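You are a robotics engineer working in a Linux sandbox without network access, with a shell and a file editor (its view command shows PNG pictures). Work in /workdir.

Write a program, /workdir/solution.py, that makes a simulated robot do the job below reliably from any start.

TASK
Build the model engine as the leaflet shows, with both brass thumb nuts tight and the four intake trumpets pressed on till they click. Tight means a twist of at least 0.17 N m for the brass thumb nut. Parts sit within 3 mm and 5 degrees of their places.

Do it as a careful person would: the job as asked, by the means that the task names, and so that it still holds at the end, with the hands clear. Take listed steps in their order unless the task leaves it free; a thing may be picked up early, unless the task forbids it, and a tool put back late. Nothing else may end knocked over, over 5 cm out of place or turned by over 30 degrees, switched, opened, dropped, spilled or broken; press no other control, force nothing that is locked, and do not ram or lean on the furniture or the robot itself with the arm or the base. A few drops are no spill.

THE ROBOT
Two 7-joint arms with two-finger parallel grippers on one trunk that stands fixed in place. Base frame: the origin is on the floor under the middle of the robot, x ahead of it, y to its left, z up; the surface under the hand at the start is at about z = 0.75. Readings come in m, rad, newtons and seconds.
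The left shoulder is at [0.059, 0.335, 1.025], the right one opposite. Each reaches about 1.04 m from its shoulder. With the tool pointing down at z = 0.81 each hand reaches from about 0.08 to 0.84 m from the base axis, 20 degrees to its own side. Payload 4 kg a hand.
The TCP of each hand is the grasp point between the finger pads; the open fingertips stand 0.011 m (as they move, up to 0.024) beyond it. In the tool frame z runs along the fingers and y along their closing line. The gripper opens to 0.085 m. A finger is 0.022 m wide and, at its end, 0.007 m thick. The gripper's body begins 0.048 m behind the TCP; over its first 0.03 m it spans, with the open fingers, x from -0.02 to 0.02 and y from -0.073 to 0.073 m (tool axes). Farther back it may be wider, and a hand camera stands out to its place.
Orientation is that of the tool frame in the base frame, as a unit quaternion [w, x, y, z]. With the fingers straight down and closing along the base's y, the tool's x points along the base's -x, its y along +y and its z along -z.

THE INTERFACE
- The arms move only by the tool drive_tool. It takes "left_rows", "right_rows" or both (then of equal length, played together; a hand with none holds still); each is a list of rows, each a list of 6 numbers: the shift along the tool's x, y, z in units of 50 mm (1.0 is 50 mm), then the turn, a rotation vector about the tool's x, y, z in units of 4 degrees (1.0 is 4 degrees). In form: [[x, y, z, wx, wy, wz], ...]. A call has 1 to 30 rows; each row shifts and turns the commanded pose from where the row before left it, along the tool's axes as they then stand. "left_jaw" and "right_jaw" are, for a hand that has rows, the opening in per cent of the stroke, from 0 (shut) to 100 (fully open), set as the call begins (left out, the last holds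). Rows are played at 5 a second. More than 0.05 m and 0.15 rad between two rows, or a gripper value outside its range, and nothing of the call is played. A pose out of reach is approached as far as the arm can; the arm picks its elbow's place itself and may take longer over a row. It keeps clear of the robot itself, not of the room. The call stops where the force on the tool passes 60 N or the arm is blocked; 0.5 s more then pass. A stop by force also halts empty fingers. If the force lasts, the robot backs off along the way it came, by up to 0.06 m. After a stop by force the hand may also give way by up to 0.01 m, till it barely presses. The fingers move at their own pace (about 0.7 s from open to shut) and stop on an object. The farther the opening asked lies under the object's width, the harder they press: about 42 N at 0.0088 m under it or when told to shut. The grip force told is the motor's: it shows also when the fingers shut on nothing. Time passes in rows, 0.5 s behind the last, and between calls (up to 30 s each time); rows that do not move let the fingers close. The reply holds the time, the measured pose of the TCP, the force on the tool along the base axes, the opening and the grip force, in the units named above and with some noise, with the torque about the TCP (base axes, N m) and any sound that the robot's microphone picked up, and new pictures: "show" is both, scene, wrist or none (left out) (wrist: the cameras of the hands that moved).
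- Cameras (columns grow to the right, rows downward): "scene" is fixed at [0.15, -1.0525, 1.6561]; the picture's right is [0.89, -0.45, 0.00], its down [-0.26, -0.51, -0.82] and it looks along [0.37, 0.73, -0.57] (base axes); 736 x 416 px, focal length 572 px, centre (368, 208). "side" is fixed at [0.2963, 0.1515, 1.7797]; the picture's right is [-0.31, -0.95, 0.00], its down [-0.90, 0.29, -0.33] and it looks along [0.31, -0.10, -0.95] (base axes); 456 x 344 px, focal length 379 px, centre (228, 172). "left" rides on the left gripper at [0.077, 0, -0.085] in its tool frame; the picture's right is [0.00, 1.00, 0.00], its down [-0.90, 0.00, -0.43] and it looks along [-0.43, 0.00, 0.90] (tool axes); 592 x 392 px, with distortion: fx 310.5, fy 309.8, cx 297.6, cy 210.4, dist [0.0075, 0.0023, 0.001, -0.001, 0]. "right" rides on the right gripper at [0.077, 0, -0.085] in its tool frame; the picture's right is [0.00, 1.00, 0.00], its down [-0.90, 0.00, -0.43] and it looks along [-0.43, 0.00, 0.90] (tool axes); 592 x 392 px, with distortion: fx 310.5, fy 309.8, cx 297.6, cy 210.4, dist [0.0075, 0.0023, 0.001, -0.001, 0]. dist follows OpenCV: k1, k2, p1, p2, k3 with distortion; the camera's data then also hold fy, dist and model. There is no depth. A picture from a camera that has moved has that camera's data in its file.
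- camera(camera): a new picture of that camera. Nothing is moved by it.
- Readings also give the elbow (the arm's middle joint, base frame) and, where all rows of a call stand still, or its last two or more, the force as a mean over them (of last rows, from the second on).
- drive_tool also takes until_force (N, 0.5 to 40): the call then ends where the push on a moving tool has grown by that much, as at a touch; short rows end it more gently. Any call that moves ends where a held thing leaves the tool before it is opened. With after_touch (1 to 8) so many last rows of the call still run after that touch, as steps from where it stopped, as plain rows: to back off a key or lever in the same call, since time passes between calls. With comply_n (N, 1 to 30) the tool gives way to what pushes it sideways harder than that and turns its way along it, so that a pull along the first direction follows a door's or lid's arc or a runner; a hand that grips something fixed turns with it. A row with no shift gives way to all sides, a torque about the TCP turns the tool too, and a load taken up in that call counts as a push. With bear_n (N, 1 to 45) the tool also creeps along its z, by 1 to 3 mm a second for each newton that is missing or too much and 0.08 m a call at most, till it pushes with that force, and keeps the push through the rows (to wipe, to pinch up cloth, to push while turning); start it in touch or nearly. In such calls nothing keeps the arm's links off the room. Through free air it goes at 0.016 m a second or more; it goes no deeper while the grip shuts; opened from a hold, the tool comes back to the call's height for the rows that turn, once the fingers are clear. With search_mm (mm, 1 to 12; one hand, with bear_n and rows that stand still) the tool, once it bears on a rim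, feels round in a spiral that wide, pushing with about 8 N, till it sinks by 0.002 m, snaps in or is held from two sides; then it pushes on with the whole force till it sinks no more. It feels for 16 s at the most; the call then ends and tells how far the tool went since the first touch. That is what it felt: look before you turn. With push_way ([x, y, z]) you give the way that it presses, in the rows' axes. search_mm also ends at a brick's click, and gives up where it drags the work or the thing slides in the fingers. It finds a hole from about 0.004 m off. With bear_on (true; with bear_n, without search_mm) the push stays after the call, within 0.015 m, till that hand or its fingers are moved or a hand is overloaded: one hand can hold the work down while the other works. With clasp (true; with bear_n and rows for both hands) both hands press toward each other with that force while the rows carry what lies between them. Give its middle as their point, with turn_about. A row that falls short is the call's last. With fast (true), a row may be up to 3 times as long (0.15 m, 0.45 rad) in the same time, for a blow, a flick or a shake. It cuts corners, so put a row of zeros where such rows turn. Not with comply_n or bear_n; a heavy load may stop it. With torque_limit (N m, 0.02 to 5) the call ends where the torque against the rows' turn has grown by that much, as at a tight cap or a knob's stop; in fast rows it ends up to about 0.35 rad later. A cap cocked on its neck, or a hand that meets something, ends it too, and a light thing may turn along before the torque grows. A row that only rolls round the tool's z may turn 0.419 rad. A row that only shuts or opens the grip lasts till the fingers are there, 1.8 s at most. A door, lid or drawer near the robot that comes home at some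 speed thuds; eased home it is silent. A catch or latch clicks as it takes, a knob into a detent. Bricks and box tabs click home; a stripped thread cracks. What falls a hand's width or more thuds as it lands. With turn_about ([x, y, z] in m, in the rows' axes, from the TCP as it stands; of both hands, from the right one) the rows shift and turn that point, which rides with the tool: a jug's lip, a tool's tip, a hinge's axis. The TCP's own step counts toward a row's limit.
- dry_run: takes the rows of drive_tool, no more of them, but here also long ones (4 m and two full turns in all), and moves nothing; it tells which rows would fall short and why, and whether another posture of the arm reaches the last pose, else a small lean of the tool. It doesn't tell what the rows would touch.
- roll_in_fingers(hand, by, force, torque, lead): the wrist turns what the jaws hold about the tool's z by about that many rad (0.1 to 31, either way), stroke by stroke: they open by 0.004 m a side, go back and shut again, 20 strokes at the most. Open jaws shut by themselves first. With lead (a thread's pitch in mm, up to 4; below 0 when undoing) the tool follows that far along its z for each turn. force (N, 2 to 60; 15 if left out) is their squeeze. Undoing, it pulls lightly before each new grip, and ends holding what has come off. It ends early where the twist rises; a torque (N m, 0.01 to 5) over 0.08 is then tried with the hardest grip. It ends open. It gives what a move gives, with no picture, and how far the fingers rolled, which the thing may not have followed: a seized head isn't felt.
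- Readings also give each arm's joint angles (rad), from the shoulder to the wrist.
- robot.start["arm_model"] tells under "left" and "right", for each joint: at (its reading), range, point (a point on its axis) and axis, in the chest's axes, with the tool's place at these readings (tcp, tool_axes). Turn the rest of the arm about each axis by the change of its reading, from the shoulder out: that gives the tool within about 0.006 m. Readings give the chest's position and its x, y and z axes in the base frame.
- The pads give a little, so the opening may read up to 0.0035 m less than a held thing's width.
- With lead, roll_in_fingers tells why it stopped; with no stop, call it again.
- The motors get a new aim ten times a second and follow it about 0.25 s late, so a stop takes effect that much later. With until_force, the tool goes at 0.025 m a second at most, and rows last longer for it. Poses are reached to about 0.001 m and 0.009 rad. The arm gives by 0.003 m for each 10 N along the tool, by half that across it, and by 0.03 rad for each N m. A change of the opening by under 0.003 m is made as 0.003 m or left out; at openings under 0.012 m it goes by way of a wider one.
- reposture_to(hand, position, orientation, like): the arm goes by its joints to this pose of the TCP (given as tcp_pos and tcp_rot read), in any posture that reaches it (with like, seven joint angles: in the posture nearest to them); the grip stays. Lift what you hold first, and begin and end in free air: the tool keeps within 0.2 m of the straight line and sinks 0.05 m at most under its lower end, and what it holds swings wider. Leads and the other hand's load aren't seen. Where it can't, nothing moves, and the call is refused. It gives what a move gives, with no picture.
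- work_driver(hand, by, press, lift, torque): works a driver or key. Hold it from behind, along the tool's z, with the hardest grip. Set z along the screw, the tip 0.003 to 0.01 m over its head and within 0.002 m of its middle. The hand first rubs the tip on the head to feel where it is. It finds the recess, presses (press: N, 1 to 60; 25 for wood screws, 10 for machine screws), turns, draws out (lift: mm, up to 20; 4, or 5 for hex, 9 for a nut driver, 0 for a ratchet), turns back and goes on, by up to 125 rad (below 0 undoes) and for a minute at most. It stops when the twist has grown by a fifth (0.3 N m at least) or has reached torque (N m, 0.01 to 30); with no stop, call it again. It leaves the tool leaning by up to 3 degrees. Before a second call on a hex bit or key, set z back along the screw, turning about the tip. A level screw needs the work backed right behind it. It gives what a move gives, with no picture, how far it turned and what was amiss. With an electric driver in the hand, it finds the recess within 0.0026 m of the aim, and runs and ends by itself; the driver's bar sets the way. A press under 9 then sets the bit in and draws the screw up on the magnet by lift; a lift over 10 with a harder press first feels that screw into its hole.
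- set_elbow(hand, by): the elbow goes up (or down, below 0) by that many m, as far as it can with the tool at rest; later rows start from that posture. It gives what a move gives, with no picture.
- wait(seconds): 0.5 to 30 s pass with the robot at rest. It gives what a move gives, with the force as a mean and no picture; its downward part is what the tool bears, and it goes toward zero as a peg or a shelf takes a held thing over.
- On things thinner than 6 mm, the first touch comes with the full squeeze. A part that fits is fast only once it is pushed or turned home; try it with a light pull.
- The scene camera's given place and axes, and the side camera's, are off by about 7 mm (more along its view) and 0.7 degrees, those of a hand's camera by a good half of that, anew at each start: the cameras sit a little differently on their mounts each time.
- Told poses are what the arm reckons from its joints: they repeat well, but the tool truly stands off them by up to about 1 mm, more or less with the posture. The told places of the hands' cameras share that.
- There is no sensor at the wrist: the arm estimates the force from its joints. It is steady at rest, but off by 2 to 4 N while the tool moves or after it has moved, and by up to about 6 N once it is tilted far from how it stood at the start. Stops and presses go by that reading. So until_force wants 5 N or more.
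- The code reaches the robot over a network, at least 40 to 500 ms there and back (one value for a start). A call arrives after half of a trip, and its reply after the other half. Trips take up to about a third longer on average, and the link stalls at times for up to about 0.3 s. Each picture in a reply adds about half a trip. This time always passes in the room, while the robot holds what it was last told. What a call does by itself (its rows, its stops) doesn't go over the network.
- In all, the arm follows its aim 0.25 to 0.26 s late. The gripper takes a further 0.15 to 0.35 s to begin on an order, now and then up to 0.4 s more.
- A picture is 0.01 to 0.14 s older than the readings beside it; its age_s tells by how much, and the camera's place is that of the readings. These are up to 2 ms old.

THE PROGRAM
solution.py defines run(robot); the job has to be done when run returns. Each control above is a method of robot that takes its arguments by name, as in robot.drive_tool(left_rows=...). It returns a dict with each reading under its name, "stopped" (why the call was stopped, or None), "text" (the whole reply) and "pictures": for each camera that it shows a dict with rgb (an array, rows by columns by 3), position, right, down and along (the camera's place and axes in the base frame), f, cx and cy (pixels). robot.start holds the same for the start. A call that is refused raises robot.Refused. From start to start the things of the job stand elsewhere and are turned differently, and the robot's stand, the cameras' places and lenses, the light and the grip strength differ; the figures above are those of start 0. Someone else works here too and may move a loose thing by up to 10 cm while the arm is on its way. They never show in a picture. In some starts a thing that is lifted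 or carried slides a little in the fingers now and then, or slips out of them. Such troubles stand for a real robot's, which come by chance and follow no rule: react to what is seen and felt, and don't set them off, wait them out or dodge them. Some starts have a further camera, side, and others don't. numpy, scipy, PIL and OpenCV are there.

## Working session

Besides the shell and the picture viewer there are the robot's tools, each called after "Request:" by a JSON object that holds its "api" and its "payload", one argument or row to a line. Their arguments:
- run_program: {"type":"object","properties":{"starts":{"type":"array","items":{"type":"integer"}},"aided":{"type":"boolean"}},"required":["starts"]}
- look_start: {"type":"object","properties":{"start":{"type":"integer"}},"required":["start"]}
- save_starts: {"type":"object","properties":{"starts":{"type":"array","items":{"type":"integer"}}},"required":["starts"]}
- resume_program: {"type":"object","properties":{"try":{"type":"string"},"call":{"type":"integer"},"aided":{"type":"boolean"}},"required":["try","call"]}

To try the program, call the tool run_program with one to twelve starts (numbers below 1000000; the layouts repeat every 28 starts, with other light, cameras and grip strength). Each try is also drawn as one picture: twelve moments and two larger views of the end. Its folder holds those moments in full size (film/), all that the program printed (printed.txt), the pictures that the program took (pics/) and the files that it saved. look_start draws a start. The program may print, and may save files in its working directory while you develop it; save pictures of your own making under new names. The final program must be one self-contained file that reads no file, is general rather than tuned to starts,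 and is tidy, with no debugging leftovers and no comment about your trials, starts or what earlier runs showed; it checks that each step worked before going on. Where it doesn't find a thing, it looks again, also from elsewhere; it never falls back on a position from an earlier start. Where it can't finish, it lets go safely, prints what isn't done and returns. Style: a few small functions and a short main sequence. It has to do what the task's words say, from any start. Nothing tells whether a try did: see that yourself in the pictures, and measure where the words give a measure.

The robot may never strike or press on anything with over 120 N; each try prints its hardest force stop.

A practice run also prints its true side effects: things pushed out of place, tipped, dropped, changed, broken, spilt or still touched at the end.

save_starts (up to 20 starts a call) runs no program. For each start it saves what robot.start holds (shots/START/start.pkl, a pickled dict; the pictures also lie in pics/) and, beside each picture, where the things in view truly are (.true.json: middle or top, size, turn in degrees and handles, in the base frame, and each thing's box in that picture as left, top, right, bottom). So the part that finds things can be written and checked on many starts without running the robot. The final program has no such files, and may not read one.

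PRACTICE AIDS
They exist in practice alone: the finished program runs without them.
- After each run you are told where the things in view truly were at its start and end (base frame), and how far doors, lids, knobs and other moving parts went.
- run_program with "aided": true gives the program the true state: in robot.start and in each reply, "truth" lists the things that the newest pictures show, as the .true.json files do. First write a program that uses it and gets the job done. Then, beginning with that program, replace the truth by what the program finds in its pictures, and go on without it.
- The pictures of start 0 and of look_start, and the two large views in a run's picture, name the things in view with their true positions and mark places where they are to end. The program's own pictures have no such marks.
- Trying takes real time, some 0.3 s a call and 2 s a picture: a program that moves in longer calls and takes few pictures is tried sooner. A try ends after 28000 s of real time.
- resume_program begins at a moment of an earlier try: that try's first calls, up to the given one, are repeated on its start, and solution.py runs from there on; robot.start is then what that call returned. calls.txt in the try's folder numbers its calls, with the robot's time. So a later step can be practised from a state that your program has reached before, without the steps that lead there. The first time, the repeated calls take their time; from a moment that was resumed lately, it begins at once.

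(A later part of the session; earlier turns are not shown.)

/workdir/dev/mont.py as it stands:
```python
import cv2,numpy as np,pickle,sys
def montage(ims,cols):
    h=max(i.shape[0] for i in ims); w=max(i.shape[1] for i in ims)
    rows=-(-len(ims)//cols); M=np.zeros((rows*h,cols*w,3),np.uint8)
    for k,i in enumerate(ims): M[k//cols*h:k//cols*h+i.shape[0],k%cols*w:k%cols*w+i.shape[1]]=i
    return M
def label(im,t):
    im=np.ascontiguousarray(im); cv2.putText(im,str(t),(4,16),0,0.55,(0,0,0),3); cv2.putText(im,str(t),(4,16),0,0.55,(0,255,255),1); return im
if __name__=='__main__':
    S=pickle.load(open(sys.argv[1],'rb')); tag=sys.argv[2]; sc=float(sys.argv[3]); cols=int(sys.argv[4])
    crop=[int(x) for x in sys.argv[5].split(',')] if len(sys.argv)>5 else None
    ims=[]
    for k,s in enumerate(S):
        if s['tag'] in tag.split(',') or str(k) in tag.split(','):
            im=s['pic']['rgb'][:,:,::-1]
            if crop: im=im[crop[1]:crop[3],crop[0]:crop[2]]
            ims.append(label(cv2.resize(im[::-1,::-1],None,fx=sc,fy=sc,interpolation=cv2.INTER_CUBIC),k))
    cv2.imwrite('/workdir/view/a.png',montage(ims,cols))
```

```bash
cd /workdir; cat dev/log.py; cat dev/wedge.py
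```

```text
"""dev logging around the program's functions; use: E=load(); watch(E); E.run(robot)"""
import sys,time,pickle,types,numpy as np,shutil
from rec import *
np.set_printoptions(precision=1,suppress=True,linewidth=220,floatmode='fixed')
def load(f='/workdir/dev/engine.py'):
    E=types.ModuleType('engine'); sys.modules['engine']=E; s=open(f).read(); open('engine_used.py','w').write(s); exec(compile(s,'engine_used.py','exec'),vars(E)); return E
def A(v): return '['+' '.join('%.1f'%x for x in np.ravel(v))+']'
def watch(E,robot,n=0):
    R=Rec(robot,n); G=types.SimpleNamespace(b=None,lik=[],mat=[],R=R)
    LOG=open('log.txt','w')
    def say(*a): print('%4d %4.0f'%(R.n,R.last['t']),*a,flush=True,file=LOG)
    E.print=lambda *a:say('PRINT',*a)
    def hook(k,kw,r):
        t=r['text']
        if k=='dry_run':
            if 'fall short' in t: say('   dry:',t[t.index('fall short')+11:][:110])
            return
        extra=[l for l in t.split('\n') if not l.startswith(('t:','left_','right_','chest','left joints','right joints','stopped in row','picture'))and l.strip()]
        if extra or (r['stopped'] and 'as much as was asked' not in r['stopped']): say('   TEXT:',str(r['stopped'])[:120],'|',' / '.join(extra)[:260])
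    R.hook=hook
    def wrap(o,name,before=None,after=None):
        f=getattr(o,name)
        def g(*a,**k):
            t=time.process_time(); G.lik.clear(); s=before(*a,**k) if before else None
            try: r=f(*a,**k)
            except E.Trouble as e:
                say('   !!',name,e,A(100*np.array(G.lik[-4:])),A(100*np.array(G.mat[-1:]))); raise
            if after: after(s,r,time.process_time()-t,*a,**k)
            return r
        setattr(o,name,g)
    for nm,L in (('likeness',G.lik),('match',G.mat)):
        def mk(f,L):
            def g(*a,**k): r=f(*a,**k); L.append(r); del L[:-8]; return r
            return g
        setattr(E,nm,mk(getattr(E,nm),L))
    def cp(b,name=''):
        pickle.dump(state(b,E),open('state_%d.pkl'%R.n,'wb'))
    G.cp=cp; G.say=say
    inv,st=np.linalg.inv,E.as_step
    pc=lambda L:'/'.join('%d'%(100*x) for x in L)
    wrap(E.Bench,'locate',after=lambda s,r,t,b,v:(say('LOCATE %.0fs'%t,'engine',b.engine and A(np.r_[b.engine.pose[:2,3],E.heading(b.engine.pose[:3,0])]),dict(E.Counter(p.kind.name[-5:] for p in b.loose))),cp(b)))
    def ch(s,p,t,b,step):
        tilt=lambda T:np.degrees(np.arccos(min(1,-T[2,2])))
        say('PLAN',p.part.kind.name,p.hand.name[0],'cost %.0f'%p.cost,'held' if p.hand.part else 'from %s tilt %.0f'%(A(p.part.pose[:3,3]-(0,0,750)),tilt(p.pick)),'-> '+('stage%d %s'%(p.part.kind.lies.index(p.lie),A(p.goal[:2,3])) if p.lie else 'seat'),'tilt %.0f'%tilt(p.place),'%.1fs'%t,'J56',A(np.degrees(p.hand.joints[4:6])))
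    wrap(E.Bench,'choose',before=lambda b,step:cp(b),after=ch)
    wrap(E.Bench,'spot',before=lambda b,p,v:p.pose,after=lambda s,r,t,b,p,v:say('  spot',pc(G.lik),'m',pc(G.mat[-1:]),A(st(inv(s)@p.pose))))
    wrap(E,'take',after=lambda s,r,t,b,p:r and say('  took w %.1f'%p.hand.width))
    wrap(E.Bench,'check_held',before=lambda b,v:v.hand.grip.held,after=lambda s,r,t,b,v:say('  held',pc(G.lik),A(np.r_[(v.hand.grip.held-s)[:3,3],st(v.hand.grip.held@inv(s))[3:]]),'w %.1f'%v.hand.width))
    wrap(E.Bench,'check_engine',before=lambda b,*a:b.engine.pose,after=lambda s,r,t,b,*a:say('  eng',pc(G.lik),A(st(inv(s)@b.engine.pose)[[0,1,2,5]])))
    def low(s,r,t,h,*a,**k):
        b=G.b; w=A((inv(b.engine.pose)@h.pose@h.grip.held)[:3,3]) if h.part else ''
        if h.part or r>1.5: say('  lower left %.1f'%r,w,'F',A(h.reply[h.name+'_wrist_force']),'STOP' if h.reply['stopped'] else '')
    wrap(E.Hand,'lower',after=low)
    bf=E.best_fit
    def bf2(*a,**k): G.bf=bf(*a,**k); return G.bf
    E.best_fit=bf2
    wrap(E.Bench,'is_seated',after=lambda s,r,t,b,step,seat,v:say('  SEATED' if r else '  NOT SEATED',step.kind.name,pc(G.lik[-3:]),A(st(inv(b.engine.pose@seat)@G.bf[1]))))
    wrap(E,'feed',before=lambda b,*a:cp(b),after=lambda s,r,t,b,*a:cp(b))
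    init=E.Bench.__init__
    def ini(b,robot): init(b,robot); G.b=b
    E.Bench.__init__=ini
    return G
def resumed(E,robot,run,n):
    G=watch(E,robot,n); b=E.Bench(G.R); restore(b,pickle.load(open('/workdir/runs/%s/state_%d.pkl'%(run,n),'rb')),E); return G,b
import sys,cv2,numpy as np,glob
from rec import *
from mont import montage,label
C=read(sorted(glob.glob('/workdir/runs/*'))[-1]); ims=[]
for n,k,kw,r in C[1:]:
    r=unpack(r)
    for h,p in r['pictures'].items():
        if h=='right': ims.append(label(np.ascontiguousarray(p['rgb'][::-1,::-1,::-1][180:,180:500]),str(n)))
cv2.imwrite('/workdir/view/a.png',montage(ims,5))
```

```bash
cd /workdir/dev/src; cat 1_shapes.py 3_parts.py
```

```text
"""Builds the model engine of the leaflet with two arms and their hand cameras.

Lengths are in mm and angles in degrees; a pose is a 4 x 4 matrix. Every part is found
by fitting a wire model of it to the edges in the hand cameras' pictures.
"""
from collections import Counter
from contextlib import suppress
from dataclasses import dataclass, field, replace
from functools import cached_property, lru_cache
from itertools import product, takewhile

import cv2
import numpy as np
from numpy.linalg import inv, norm
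from scipy.spatial import KDTree
from scipy.spatial.transform import Rotation

TABLE = 750.0
BENCH = (320, 940, -560, 560)  # x and y range in which parts are looked for
X, Y, Z = np.eye(3)
GREY, RED, GOLD, NOT_GREY, NOT_GOLD = (0, 1), (1, 1), (2, 1), (0, 0), (2, 0)  # tints, and if they are there


# ---------------------------------------------------------------- poses

def frame(x=0, y=0, z=0, yaw=0, pitch=0, roll=0):
    """The pose with this origin and these turns about z, y and x."""
    return rigid(Rotation.from_euler("ZYX", [yaw, pitch, roll], degrees=True), (x, y, z))


def rigid(rotation, origin):
    pose = np.eye(4)
    pose[:3, :3], pose[:3, 3] = rotation.as_matrix(), origin
    return pose


def nudge(step):
    """The pose of a small step: three shifts and a rotation vector."""
    return rigid(Rotation.from_rotvec(step[3:], degrees=True), step[:3])


def as_step(pose):
    return np.r_[pose[:3, 3], Rotation.from_matrix(pose[:3, :3]).as_rotvec(degrees=True)]


def shifted(pose, by):
    return frame(*by) @ pose


def moved(pose, points):
    return np.asarray(points) @ pose[:3, :3].T + pose[:3, 3]


def heading(vector):
    return np.degrees(np.arctan2(vector[..., 1], vector[..., 0]))


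def apart(a, b):
    return norm(a[:3, 3] - b[:3, 3])


# ---------------------------------------------------------------- wire models

class Shape:
    """Boxes and rods, with points along the edges that a camera sees of them."""

    def __init__(self, pitch=3.0, bonus=0.0):
        self.pitch = pitch
        self.bonus = bonus              # added to its edges' score: above 0 if glints drown them
        self.solids = np.zeros((0, 9))  # centre, half size, 1 for each axis across a rod
        self.marks = np.zeros((0, 7))   # point, direction, radius if it is a rod's side
        self.probes = np.zeros((0, 5))  # point, which tint, whether it is there

    def line(self, a, b, radius=0.0):
        a, way = np.array(a, float), np.subtract(b, a)
        count = max(2, round(norm(way) / self.pitch))
        points = a + np.outer((np.arange(count) + 0.5) / count, way)
        self.marks = np.r_[self.marks, np.c_[points, [[*way / norm(way), radius]] * count]]
        return self

    def outline(self, xs, ys, z):
        for x, y in zip(xs, ys):
            self.line((x, ys[0], z), (x, ys[1], z)).line((xs[0], y, z), (xs[1], y, z))
        return self

    def ring(self, centre, radius, axis=Z):
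        count = max(12, round(8 * radius / self.pitch))
        angle = (np.arange(count)[:, None] + 0.5) * 2 * np.pi / count
        out = np.cos(angle) * np.roll(axis, 1) + np.sin(angle) * np.roll(axis, 2)
        marks = np.c_[centre + radius * out, np.cross(axis, out), np.zeros(count)]
        self.marks = np.r_[self.marks, marks]
        return self

    def solid(self, xs, ys, zs):
        spans = np.array([xs, ys, zs], float)
        self.solids = np.r_[self.solids, [[*spans.mean(1), *np.ptp(spans, axis=1) / 2, 0, 0, 0]]]
        return self

    def box(self, xs, ys, zs):
        for x, y in product(xs, ys):
            self.line((x, y, zs[0]), (x, y, zs[1]))
        return self.solid(xs, ys, zs).outline(xs, ys, zs[0]).outline(xs, ys, zs[1])

    def rod(self, radius, span, axis=Z, at=(0, 0, 0), rims=(0, 1)):
        ends = at + np.outer(span, axis)
        half = radius * (1 - axis) + axis * np.ptp(span) / 2
        self.solids = np.r_[self.solids, [[*ends.mean(0), *half, *1 - axis]]]
        for rim in rims:
            self.ring(ends[rim], radius, axis)
        return self.line(*ends, radius).line(*ends, -radius)

    def paint(self, xs, ys, zs, colour):
        self.probes = np.r_[self.probes, [(*point, *colour) for point in product(xs, ys, zs)]]
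        return self

    def joined(self, other, at=(0, 0, 0)):
        both = Shape()
        both.solids = np.r_[self.solids, other.solids + np.r_[at, np.zeros(6)]]
        both.marks, both.probes = np.r_[self.marks, other.marks + np.r_[at, np.zeros(4)]], self.probes
        return both

    def edges(self, eye):
        """Points and directions of the edges that are in sight from the eye."""
        points, ways, radius = self.marks[:, :3], self.marks[:, 3:6], self.marks[:, 6:]
        out = eye - points
        out -= ways * (out * ways).sum(1, keepdims=True)
        far = norm(out, axis=1, keepdims=True) + 1e-9
        lean = np.clip(radius / far, -1, 1)
        points = points + radius * (out * lean + np.cross(ways, out) * np.sqrt(1 - lean ** 2)) / far
        seen = (abs(lean[:, 0]) < 0.9) & ~self.hides(points, eye)
        return points[seen], ways[seen]

    def hides(self, points, eye):
        """Whether the line from each point to the eye runs through a solid."""
        centre, half, across = np.split(self.solids, 3, axis=1)
        half = half - 0.3
        start, way = points[:, None] - centre, (eye - points)[:, None] + 1e-9
        first, last = (-half * np.sign(way) - start) / way, (half * np.sign(way) - start) / way
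        a, b = (way ** 2 * across).sum(2) + 1e-12, (way * start * across).sum(2)
        c = (start ** 2 * across).sum(2) - (half * across).max(1) ** 2
        root, is_rod = np.sqrt(np.maximum(b * b - a * c, 0)), across.any(1)
        first = np.maximum(first.max(2), np.where(is_rod, (-b - root) / a, 0))
        last = np.minimum(last.min(2), np.where(is_rod, (-b + root) / a, 1))
        return (np.maximum(first, 0) < np.minimum(last, 1)).any(1)

    def gap(self, points):
        """About how far each point is from the solids; below 0 inside."""
        centre, half, across = np.split(self.solids, 3, axis=1)
        off = abs(points[:, None] - centre)
        off = np.where(across, norm(off * across, axis=2, keepdims=True), off)
        return (off - half).max(2).min(1)

    @cached_property
    def skin(self):
        """Points spread over the solids' surfaces."""
        found = []
        for centre, half, across in self.solids.reshape(-1, 3, 3):
            steps = [np.linspace(-1, 1, 2 + int(min(h / 3, 1 + h / 8))) for h in half]
            unit = np.array([p for p in product(*steps) if np.abs(p).max() == 1])
            reach = np.maximum(norm(unit * across, axis=1, keepdims=True), 1)
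            found.append(centre + half * np.where(across, unit / reach, unit))
        return np.vstack(found)


def both(size):
    return -size, size


STUDS = ((-68, 10), (68, -10))
CYLINDERS = (-42, -14, 14, 42)
SPIGOT_ROW = -29
DECK, BLOCK_TOP, HEAD_TOP, COVER_TOP, STUD_TOP = 43.7, 83.7, 103.7, 127.7, 139


def crankcase():
    shape = Shape(4).solid(both(102), both(48), (1, 15)).outline(both(102), both(48), 15)
    shape.outline(both(102), both(48), 2).outline(both(35), (-43, -33), 15.3)
    shape.outline(both(78), both(21), 15.3).outline(both(56), both(15), DECK)
    for side in both(1):
        shape.solid(both(78), (15 * side, 21 * side), (15, DECK))
        shape.line((-78, 21 * side, DECK), (78, 21 * side, DECK))
        for end in both(1):
            shape.solid((56 * end, 78 * end), (4.2 * side, 21 * side), (15, DECK))
            shape.line((56 * end, 4.2 * side, DECK), (78 * end, 4.2 * side, DECK))
            shape.line((78 * end, 4.2 * side, DECK), (78 * end, 21 * side, DECK))
            shape.line((78 * end, 21 * side, 15), (78 * end, 21 * side, DECK))
    for x, y in STUDS:
        shape.rod(3, (DECK, STUD_TOP), at=(x, y, 0), rims=())
    shape.paint(range(-30, 31, 10), [38], [15], GREY).paint(range(-30, 31, 10), [-38], [15], NOT_GREY)
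    return shape.paint(both(92), (-40, 0, 40), [15], GREY)


def drilled(shape, top):
    """Block, head and cover each have a hole for either stud."""
    for x, y in STUDS:
        shape.ring((x, y, top), 3.4)
    return shape


def block():
    shape = drilled(Shape().box(both(78), both(17.6), (0, 40)), 40)
    for x in CYLINDERS:
        shape.ring((x, 0, 40), 12.8)
    return shape.paint(both(68), both(8), [30], GREY).paint(both(28), both(12), [30], GREY)


def head():
    shape = drilled(Shape().box(both(78), both(17.6), (0, 20)), 20).box(both(55), (-39, -17.6), (8, 20))
    for x, side in product(both(26), both(1)):
        shape.box((x - 3, x + 3), (3.8 * side, 9 * side), (20, 33))
    for x in CYLINDERS:
        shape.rod(5, (20, 26.5), at=(x, SPIGOT_ROW, 0), rims=(0,)).ring((x, SPIGOT_ROW, 27.5), 4)
    return shape.paint((-70, -40, 0, 40, 70), [0], [15], GREY).paint(CYLINDERS, [-30], [15], GREY)


def cover():
    shape = Shape().box(both(78), both(17), (0, 20.5)).solid(both(75), both(14), (20, 24))
    return drilled(shape, 24).paint(range(-70, 71, 28), both(12), [18], RED)


def crankshaft():
    shape = Shape(bonus=0.4).rod(3.9, (-80, -51), X, rims=()).rod(3.9, (51, 80), X, rims=())
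    for x, side in product(CYLINDERS, both(6.5)):
        shape.rod(11.5, (x + side - 2.5, x + side + 2.5), X).paint([x + side], [0], [5], GREY)
        shape.paint([x + side], [3 * side], [0], NOT_GREY)
    shape.paint([84.5], (-8, 0, 8), [5], GREY).paint([-84], (-4, 0, 4), [2], GOLD)
    return shape.rod(16.9, (80.9, 88), X).rod(10, (-86.6, -81.1), X)


def camshaft():
    shape = Shape(2, bonus=0.6).rod(3, both(51), X)
    for x, side in product((7, 17.5, 34.5, 46), both(1)):
        shape.rod(5.3, (x * side - 3, x * side + 3), X).paint([x * side], both(1), [2], GREY)
    return shape.paint(range(-48, 49, 16), both(10), [0], NOT_GREY).paint(both(58), both(1), [0], NOT_GREY)


def liner():
    shape = Shape(2, bonus=-0.14).rod(9.9, (0, 25), rims=(0,)).rod(12, (25, 28), rims=(1,)).ring(28 * Z, 7.9)
    return shape.paint(both(7), both(7), [28], NOT_GOLD).paint(both(14), both(14), [28], NOT_GREY)


def thumb_nut():
    shape = Shape(2).rod(12.4, (5, 14), rims=(0,)).ring(15 * Z, 11.85).ring(15 * Z, 3.2)
    return shape.paint(both(6), both(6), [13], GOLD)


def trumpet():
    shape = Shape(2).rod(9.1, (0, 3)).rod(7, (3, 34), rims=()).rod(10.8, (41, 42), rims=(1,))
    return shape.solid(both(6), both(6), (34, 41)).paint([0], both(4), (4, 15, 27, 38), GOLD)


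def tip_depth(width):
    """How far the fingertips stand beyond the TCP at this opening."""
    return np.sqrt(57.5 ** 2 - (width / 2 - 5.5) ** 2) - 33


@lru_cache
def gripper_shape(width):
    """Fingers and gripper body, in the tool's frame."""
    shape, tip = Shape(), tip_depth(width)
    for side in both(1):
        for half, thick, near, far in ((11, 7.5, 0, 10), (11, 12, 10, 34), (15, 28, 34, 62)):
            shape.solid(both(half), (side * width / 2, side * (width / 2 + thick)), (tip - far, tip - near))
    return shape.solid(both(20), both(63 + width / 8), (-100, -48))


@lru_cache
def hand_shape(width):
    """The gripper with the camera and the wrist behind it."""
    shape = Shape().solid((-62, 38), both(38), (-140, -76)).solid((62, 102), both(14), (-114, -78))
    return shape.solid((-46, 74), both(47), (-240, -140)).joined(gripper_shape(width))


def pad_edges(width):
    """The edges of the finger pads that the hand's own camera sees."""
    shape, tip = Shape(2), tip_depth(width)
    for side in both(1):
        y = side * width / 2
        shape.line((-11, y, tip - 34), (-11, y, tip - 4)).line((-8, y, tip), (8, y, tip))
        shape.line((11, y + 1.55 * side, tip - 32), (11, y + 1.55 * side, tip - 4))
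        shape.line((10.4, y + side, tip - 0.6), (10.4, y + 6 * side, tip - 0.6))
    return shape


# ---------------------------------------------------------------- the parts

DOWN = frame(pitch=180)  # fingers down, camera on the robot's side


@dataclass(eq=False)
class Grip:
    held: np.ndarray  # the part's pose in the tool's frame
    width: float
    final: bool       # whether the part can be fitted to the engine in this grip


@dataclass(eq=False)
class Lie:
    """A way in which a part may rest on the table."""
    pose: np.ndarray
    yaws: range
    play: tuple = ON_TABLE


@dataclass(eq=False)
class Kind:
    """A kind of part: its model, and how it may lie and be taken."""
    name: str
    shape: Shape
    lies: list                                 # the first is the handiest
    grips: list = field(default_factory=list)
    twins: list = field(default_factory=list)  # turns that leave it as it is
    rocks: list = field(default_factory=list)  # leans that the closing fingers may give it


@dataclass(eq=False)
class Part:
    kind: Kind
    lie: Lie
    pose: np.ndarray

    def reaches_into(self, other):
        middles = moved(inv(other.pose) @ self.pose, self.kind.shape.solids[:, :3])
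        return other.kind.shape.gap(middles).min() < 0


@dataclass(eq=False)
class Step:
    """One part's way onto the engine, in the crankcase's frame."""
    kind: Kind
    seat: tuple
    level: float      # the height that the fingertips have to stay above
    entry: float      # the part's height just before it meets what guides it
    aside: float = 0  # how far off to look from, if the part hides its seat


def turned(pose, step, play=ON_TABLE, ends=(0, 180)):
    return [Lie(pose, range(end, end + 180, step), play) for end in ends]


def grips(tips, floor, width, tilts, final, lie=np.eye(4)):
    """Grips from above on a part that lies so, tilted about the closing line by each of the tilts.
    The fingertips are at tips, or as much higher as keeps their corners above the floor."""
    found = []
    for tilt, yaw in product(tilts, (0, 180)):
        height = max(tips[2], floor + 11 * abs(np.sin(np.radians(tilt))))
        tool = frame(*tips[:2], height, pitch=tilt) @ frame(yaw=yaw) @ DOWN @ frame(z=-tip_depth(width))
        found.append(Grip(inv(tool) @ lie, width, abs(tilt) <= final))
    return found


def rocking(y, z):
    return [frame(y=y, z=z, roll=roll) @ frame(y=-y, z=-z) for roll in both(10)]


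SLOPING = (20, 20, 8, 0.01, 8, 20)  # a shaft lies on the table, on a wooden rest or half on each
STANDING = [Lie(frame(), range(1), ON_TABLE[:5] + (0.01,))]
TOPPLED = frame(-21, 0, 9.2, pitch=87.5)
TILTS = (0, -10, 10, -20, 20, -30, 30)
FLIPS = [frame(), frame(yaw=180)]
ROLLS = [frame(roll=roll) for roll in TILTS]
SPINS = [frame(yaw=yaw) for yaw in range(0, 360, 15)]

BLOCK = Kind("cylinder block", block(), turned(frame(), 3, ends=[0]),
             grips((0, 0, 12), 4, 35.6, TILTS, 20), FLIPS, rocking(0, 25))
HEAD = Kind("cylinder head", head(), turned(frame(), 3),
            grips((0, -10.7, 4), 2, 57, TILTS, 20), [frame()], rocking(-10.7, 14))
COVER = Kind("cam cover", cover(), turned(frame(), 3, ends=[0]),
             grips((0, 0, 10), 9, 35, TILTS, 20), FLIPS, rocking(0, 17))
CRANKSHAFT = Kind("crankshaft", crankshaft(),
                  turned(frame(z=13.5, pitch=-2.4), 3, SLOPING) + turned(frame(z=24), 3, SLOPING),
                  grips((14, 0, -5), -8, 23.5, TILTS, 10), ROLLS)
CAMSHAFT = Kind("camshaft", camshaft(),
                turned(frame(z=6.5), 4, SLOPING, [0]) + turned(frame(z=17), 4, SLOPING, [0]),
                grips((0, 0, -4), -4, 12, TILTS, 10), [flip @ roll for flip in FLIPS for roll in ROLLS])
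LINER = Kind("cylinder liner", liner(), STANDING, grips((0, 0, 20), 2, 24, TILTS, 20), SPINS)
NUT = Kind("thumb nut", thumb_nut(), STANDING, grips((0, 0, 3), 2, 25, TILTS, 0), SPINS)
TRUMPET = Kind("intake trumpet", trumpet(), STANDING + turned(TOPPLED, 10),
               grips((0, 0, 32), 2, 22, TILTS, 0)
               + grips((-7, 0, 2), 2, 14.2, (35, 45, 55), 0, TOPPLED)
               + grips((-3, 0, 2), 2, 14.2, TILTS, -1, TOPPLED)
               + grips((0, 0, 2), 2, 42, (20, -20, 30, -30), -1, frame(yaw=90) @ TOPPLED), SPINS)

OVER_STUDS = STUD_TOP + 5
STEPS = [Step(CRANKSHAFT, (0, 0, 39), DECK, DECK + 20),
         Step(BLOCK, (0, 0, DECK), DECK, OVER_STUDS, 50),
         *[Step(LINER, (x, 0, BLOCK_TOP - 28), BLOCK_TOP, BLOCK_TOP + 6) for x in CYLINDERS],
         Step(HEAD, (0, 0, BLOCK_TOP), BLOCK_TOP, OVER_STUDS, 55),
         Step(CAMSHAFT, (0, 0, HEAD_TOP + 9.3), HEAD_TOP, HEAD_TOP + 22, 45),
         Step(COVER, (0, 0, HEAD_TOP), HEAD_TOP, OVER_STUDS, 50),
         *[Step(NUT, (x, y, COVER_TOP), COVER_TOP, OVER_STUDS) for x, y in STUDS],
         *[Step(TRUMPET, (x, SPIGOT_ROW, HEAD_TOP), HEAD_TOP, COVER_TOP + 4) for x in CYLINDERS]]


def candidates(wanted, plan):
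    """(match, part) for the places where the views seem to show the wanted parts, best first."""
    found = []
    for kind, lie in [(kind, lie) for kind in wanted for lie in kind.lies]:
        for guess in plan.search(kind.shape, lie.pose, lie.yaws, 2 * wanted[kind] + 1):
            pose = fit(kind.shape, guess, plan.views, lie.play, plan.others, guess @ inv(lie.pose), (5, 3, 2, 2))
            found.append((match(kind.shape, pose, plan.views, plan.others), Part(kind, lie, pose)))
    return sorted(found, key=lambda entry: -entry[0])
```

```bash
cd /workdir/dev/src; cat 4_hands.py 5_plan.py
```

```text
# ---------------------------------------------------------------- moving

CRUISE = TABLE + 230  # the TCP's height on the way, clear of the studs with any part in hand
UPPER_ARM, FOREARM, WRIST = 421, 314, 309  # the last from the wrist's middle to the TCP
ROLL = (-330, 3)      # how far the wrist's last joint can roll the tool


class Trouble(Exception):
    """A step did not go as it should."""


def upward(tool):
    """The way nearest to straight up in which the fingers slide off what they straddle."""
    way = Z - tool[:3, 1] * tool[2, 1]
    return way / norm(way)


def backed(tool, by):
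    return shifted(tool, by * upward(tool))


class Hand:
    """One arm with its gripper and camera."""

    def __init__(self, robot, name):
        self.robot, self.name, self.side = robot, name, 1 if name == "right" else -1
        self.shoulder = np.array([59, -330 * self.side, 1025])
        self.rest = frame(390, -530 * self.side, 1030, -90 * self.side) @ DOWN
        self.mount, self.wood = MOUNT, np.zeros(3)
        self.skew = np.eye(4)         # the camera's reckoning of the tool against the arm's
        self.part = self.grip = None  # what it holds, and how
        self.clicked = False
        self.note(robot.start)
        self.aim, self.first_joints = self.pose, self.joints

    def note(self, reply):
        """Takes in a reply's readings, and its picture if there is one."""
        read = {key[len(self.name) + 1:]: value for key, value in reply.items() if key.startswith(self.name)}
        told = rigid(Rotation.from_quat(np.roll(read["tcp_rot"], -1)), 1000 * np.array(read["tcp_pos"]))
        self.width, self.joints = 1000 * read["gripper_width"], list(read["joint angles"])
        picture = (reply.get("pictures") or {}).get(self.name)
        if picture:
            self.view = View(picture, self)
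            self.skew = inv(told) @ self.view.tool
        self.pose, self.reply, self.push = told @ self.skew, reply, read["wrist_force"][2]
        self.clicked |= any(sound in reply["text"] for sound in ("snap", "click"))

    def bearing(self, poses):
        return heading(poses[..., :3, 3] - self.shoulder)

    def roll_at(self, poses, near=np.mean(ROLL)):
        """The tool's roll at these poses, counted as the wrist's last joint does."""
        x, z = poses[..., :3, 0], poses[..., :3, 2]
        roll = self.side * (heading(-x - z * x[..., 2:] / (1.0001 - z[..., 2:])) - self.bearing(poses))
        return (roll - near + 180) % 360 + near - 180

    def strain(self, poses):
        """How hard these poses are for the arm: near 0 if easy, infinite if out of its range.
        The wrist has to stay bent downward, since it may turn over where it is straight."""
        z, roll = poses[..., :3, 2], self.roll_at(poses)
        out = poses[..., :3, 3] - WRIST * z - self.shoulder
        far, level = norm(out, axis=-1), norm(out[..., :2], axis=-1)
        fold = np.arccos(np.clip((FOREARM ** 2 + far ** 2 - UPPER_ARM ** 2) / (2 * FOREARM * far), -1, 1))
        slope, ahead = np.arctan2(out[..., 2], level) - fold, (z * out)[..., :2].sum(-1) / level
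        bend = np.degrees(np.arcsin(np.clip(ahead * np.sin(slope) - z[..., 2] * np.cos(slope), -1, 1)))
        bend = np.where(ahead * np.cos(slope) + z[..., 2] * np.sin(slope) > 0, bend, 180 - bend)
        cramped = np.maximum(0, far - 670) + np.maximum(0, 250 - out[..., 0]) + 4 * np.maximum(0, abs(bend - 60) - 32)
        cost = cramped / 15 + far / 600 + 6 * (1 + z[..., 2]) + abs(roll + 110) / 200
        in_range = (280 < far) & (far < 728) & (8 < bend) & (bend < 108) & (ROLL[0] < roll) & (roll < ROLL[1])
        return np.where(in_range & (z[..., 2] < -0.55), cost, np.inf)

    def route(self, *stops, pace=(48, 7.2)):
        """Poses at most a pace apart (mm, degrees) from the present aim through the stops."""
        def posture(pose, roll):
            lean = Rotation.align_vectors([pose[:3, 2]], [-Z])[0].as_rotvec(degrees=True)
            return np.r_[pose[:3, 3], lean[:2], self.bearing(pose) + self.side * roll]

        poses, a = [], posture(self.aim, self.roll_at(self.aim, np.degrees(self.joints[6]) - 160))
        for b in [posture(stop, self.roll_at(stop)) for stop in stops]:
            count = int(max(norm((b - a)[:3]) / pace[0], norm((b - a)[3:]) / pace[1])) + 1
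            for x, y, z, *lean, yaw in np.linspace(a, b, count + 1)[1:]:
                poses.append(nudge([x, y, z, *lean, 0]) @ frame(yaw=yaw) @ DOWN)
            a = b
        return poses

    def line(self, by, pace=40):
        """Poses that shift the aim straight by so much."""
        count = int(norm(by) / pace) + 1
        return [shifted(self.aim, np.multiply(by, (k + 1) / count)) for k in range(count)]

    def high(self, pose):
        """The pose lifted to cruising height, and drawn in as far as reach and leaflets ask."""
        pose = shifted(pose, (min(0, 730 - pose[0, 3]), 0, max(0, CRUISE - pose[2, 3])))
        out = moved(pose, -WRIST * Z) - self.shoulder
        spare = min(1, np.sqrt(max(710 ** 2 - out[2] ** 2, 0)) / norm(out[:2]))
        return shifted(pose, (spare - 1) * out * (1, 1, 0))

    def rows(self, poses):
        steps = [as_step(inv(a) @ b) for a, b in zip([self.aim, *poses], poses)]
        return {self.name + "_rows": (np.array(steps) / [50, 50, 50, 4, 4, 4]).tolist()}

    def can_follow(self, *stops):
        poses = self.route(*stops, pace=(500, 60))
        return len(poses) <= 30 and "fall short" not in self.robot.dry_run(**self.rows(poses))["text"]

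    def order(self, poses, opening=None):
        """The arguments of a drive through the poses."""
        order, self.aim = self.rows(poses), poses[-1]
        if opening is not None:
            order[self.name + "_jaw"] = float(np.clip(opening / 0.853, 0, 100))
        return order

    def drive(self, poses, opening=None, look=False, **options):
        """Plays the poses, with a picture at the end if asked; returns why that was stopped, if it was."""
        poses = poses + poses[-1:] * look
        for first in range(0, len(poses), 30):
            show = "wrist" if look and first + 30 >= len(poses) else "none"
            self.note(self.robot.drive_tool(**self.order(poses[first:first + 30], opening), show=show, **options))
            is_short = self.reply["stopped"] or "out of reach" in self.reply["text"]
            if is_short:
                self.aim = self.pose
            if self.part and self.width < self.grip.width - 5:
                name, self.part = self.part.kind.name, None
                raise Trouble(f"the {name} slipped out of the fingers")
            if is_short:
                return self.reply["stopped"]

    def go(self, *stops, **options):
        """Moves through free air."""
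        if self.drive(self.route(*stops), **options) or norm(as_step(inv(stops[-1]) @ self.pose)) > 8:
            raise Trouble(f"the {self.name} hand did not get where it was sent")

    def travel(self, pose, **options):
        self.go(self.high(self.pose), self.high(pose), pose, **options)

    def park(self):
        if apart(self.pose, self.rest) > 20:
            self.travel(self.rest)

    def withdraw(self):
        """Lifts the hand clear from wherever it is, and turns its wrist back if that has turned over."""
        self.aim = self.pose
        if self.pose[2, 3] < CRUISE - 50:
            self.rise(CRUISE - 40 - self.pose[2, 3])
        self.drive(self.route(self.high(self.pose)))
        if abs(self.joints[4]) > 2 or self.joints[5] < 0:
            turn = np.roll(Rotation.from_matrix(self.rest[:3, :3]).as_quat(), 1)
            self.note(self.robot.reposture_to(hand=self.name, position=list(self.rest[:3, 3] / 1000),
                                              orientation=list(turn), like=self.first_joints))
            self.aim = self.pose

    def settle(self, pose, within=0.5):
        """Corrects small misses, which the joints' friction leaves, until the tool is at the pose."""
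        for _ in range(4):
            miss = as_step(inv(self.pose) @ pose)
            if norm(np.r_[pose[:3, :3] @ miss[:3] * (1, 1, 0.5), miss[3:] * 1.2]) < within:
                break
            count = int(max(norm(miss[:3]) / 40, norm(miss[3:]) / 7)) + 1
            self.drive([self.aim @ nudge(miss * (k + 1) / count) for k in range(count)])

    def lower(self, height, force=12, way=Z):
        """Goes down to this height of the TCP or till it meets that force; returns how far above it ends."""
        self.drive(self.line(way * (height - self.pose[2, 3]) / way[2], 8), until_force=force)
        return self.pose[2, 3] - height

    def rise(self, by, **options):
        self.drive(self.line(by * upward(self.aim), 20), **options)

    def jaws(self, opening):
        self.drive([self.aim], opening)

    def ease(self):
        """Takes off the push with which the tool bears on something."""
        if self.pose[2, 3] > self.aim[2, 3] + 1.5:
            self.drive(self.line((self.pose[2, 3] - self.aim[2, 3]) * Z))


# ---------------------------------------------------------------- planning

SPARE = 13    # how much wider than a part the fingers open to take it
REGRIP = 15   # the cost of putting a part down to take it anew


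@dataclass(eq=False)
class Plan:
    """A way to take a part and bring it somewhere."""
    cost: float
    hand: Hand
    grip: Grip
    part: Part
    turn: np.ndarray  # from the part as it lies to the part as it is gripped
    goal: np.ndarray
    lie: Lie = None   # how it is put down, if the goal is not its seat

    @property
    def pick(self):
        return self.part.pose @ self.turn @ inv(self.grip.held)

    @property
    def place(self):
        return self.goal @ inv(self.grip.held)


def crowding(hand, tool, shape, cloud):
    """A cost for how near the hand comes to the cloud's points on its way down to this pose."""
    above, gap = backed(tool, 60), 99
    between = shifted(above, (hand.high(above) - above)[:3, 3] / 2)
    for pose in (tool, backed(tool, 20), above, between):
        points = moved(inv(pose), cloud)
        gap = shape.gap(points[(abs(points - (20, 0, -100)) < (100, 95, 145)).all(1)]).min(initial=gap)
    return min(max(12 - gap, 0) ** 2 / 25, 20) + 20 * (gap < 1)


def effort(hand, tools, width, cloud, extra=0):
    """The cost of coming down to the easiest of these poses, and which one that is."""
    shape, best = hand_shape(round(width)), (np.inf, 0)
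    room = tools[:, 2, :3] @ shape.skin.T + tools[:, 2, 3:] - np.where(shape.skin[:, 2] > -40, 0.5, 10)
    costs = hand.strain(tools) + 0.3 * np.minimum(hand.strain(shifted(tools, 55 * Z)), 70) + extra
    costs[room.min(1) < TABLE] = np.inf
    for index in np.argsort(costs)[:12]:
        if costs[index] < best[0] - 0.3:
            near = cloud[norm(cloud[:, :2] - tools[index, :2, 3], axis=1) < 240]
            best = min(best, (costs[index] + crowding(hand, tools[index], shape, near), index))
    return best


def short_of_seat(step, grip, seat):
    """How far above its seat a part is let go, so that the fingertips stay clear of the engine."""
    tips = moved(seat @ inv(grip.held), gripper_shape(round(grip.width)).skin)
    return max(0, step.level + 1.2 - tips[:, 2].min())


def ways_to_take(hands, part, cloud):
    """(cost, hand, grip, turn) for each hand and grip in which the part can be taken."""
    kind = part.kind
    turns = np.array(kind.twins + [twin @ rock for twin in kind.twins for rock in kind.rocks])
    extra = 4 * (np.arange(len(turns)) >= len(kind.twins))
    for hand, grip in product(hands, kind.grips):
        cost, index = effort(hand, part.pose @ turns @ inv(grip.held), grip.width + SPARE, cloud, extra)
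        if cost < np.inf:
            yield cost, hand, grip, turns[index]


def clear_places(kind, lie, cloud):
    """Free places, left, right and in the middle and at several yaws, to put a part down so."""
    tree, around = KDTree(cloud[:, :2]), np.array(list(product(range(-80, 81, 20), repeat=2)))
    for middle, yaw in product(((460, 0), (460, 200), (460, -200)), (0, 60, -60, 120, -120, 180)[:len(lie.yaws)]):
        pose = frame(*middle, TABLE, yaw) @ lie.pose
        room = tree.query(around[:, None] + moved(pose, kind.shape.skin[::5])[:, :2])[0].min(1)
        best = np.argmax(np.minimum(room, 75) - 0.1 * norm(around, axis=1))
        if room[best] > 15:
            yield shifted(pose, (*around[best], 0))


@dataclass(eq=False)
class Target:
    """Where a part may be brought: the seat, or a place on the table from which to take it anew."""
    goals: np.ndarray  # the part's poses there
    put: callable      # for a hand and a grip, the cost from there on and the best of the goals
    lie: Lie = None


def transfers(takes, targets):
    """Plans that join each way of taking a part with each target, cheapest first."""
    plans = []
    for (part, cost, hand, grip, turn), target in product(takes, targets):
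        more, index = target.put(hand, grip)
        if more < np.inf:
            plans.append(Plan(cost + more, hand, grip, part, turn, target.goals[index], target.lie))
    return sorted(plans, key=lambda plan: plan.cost)
```

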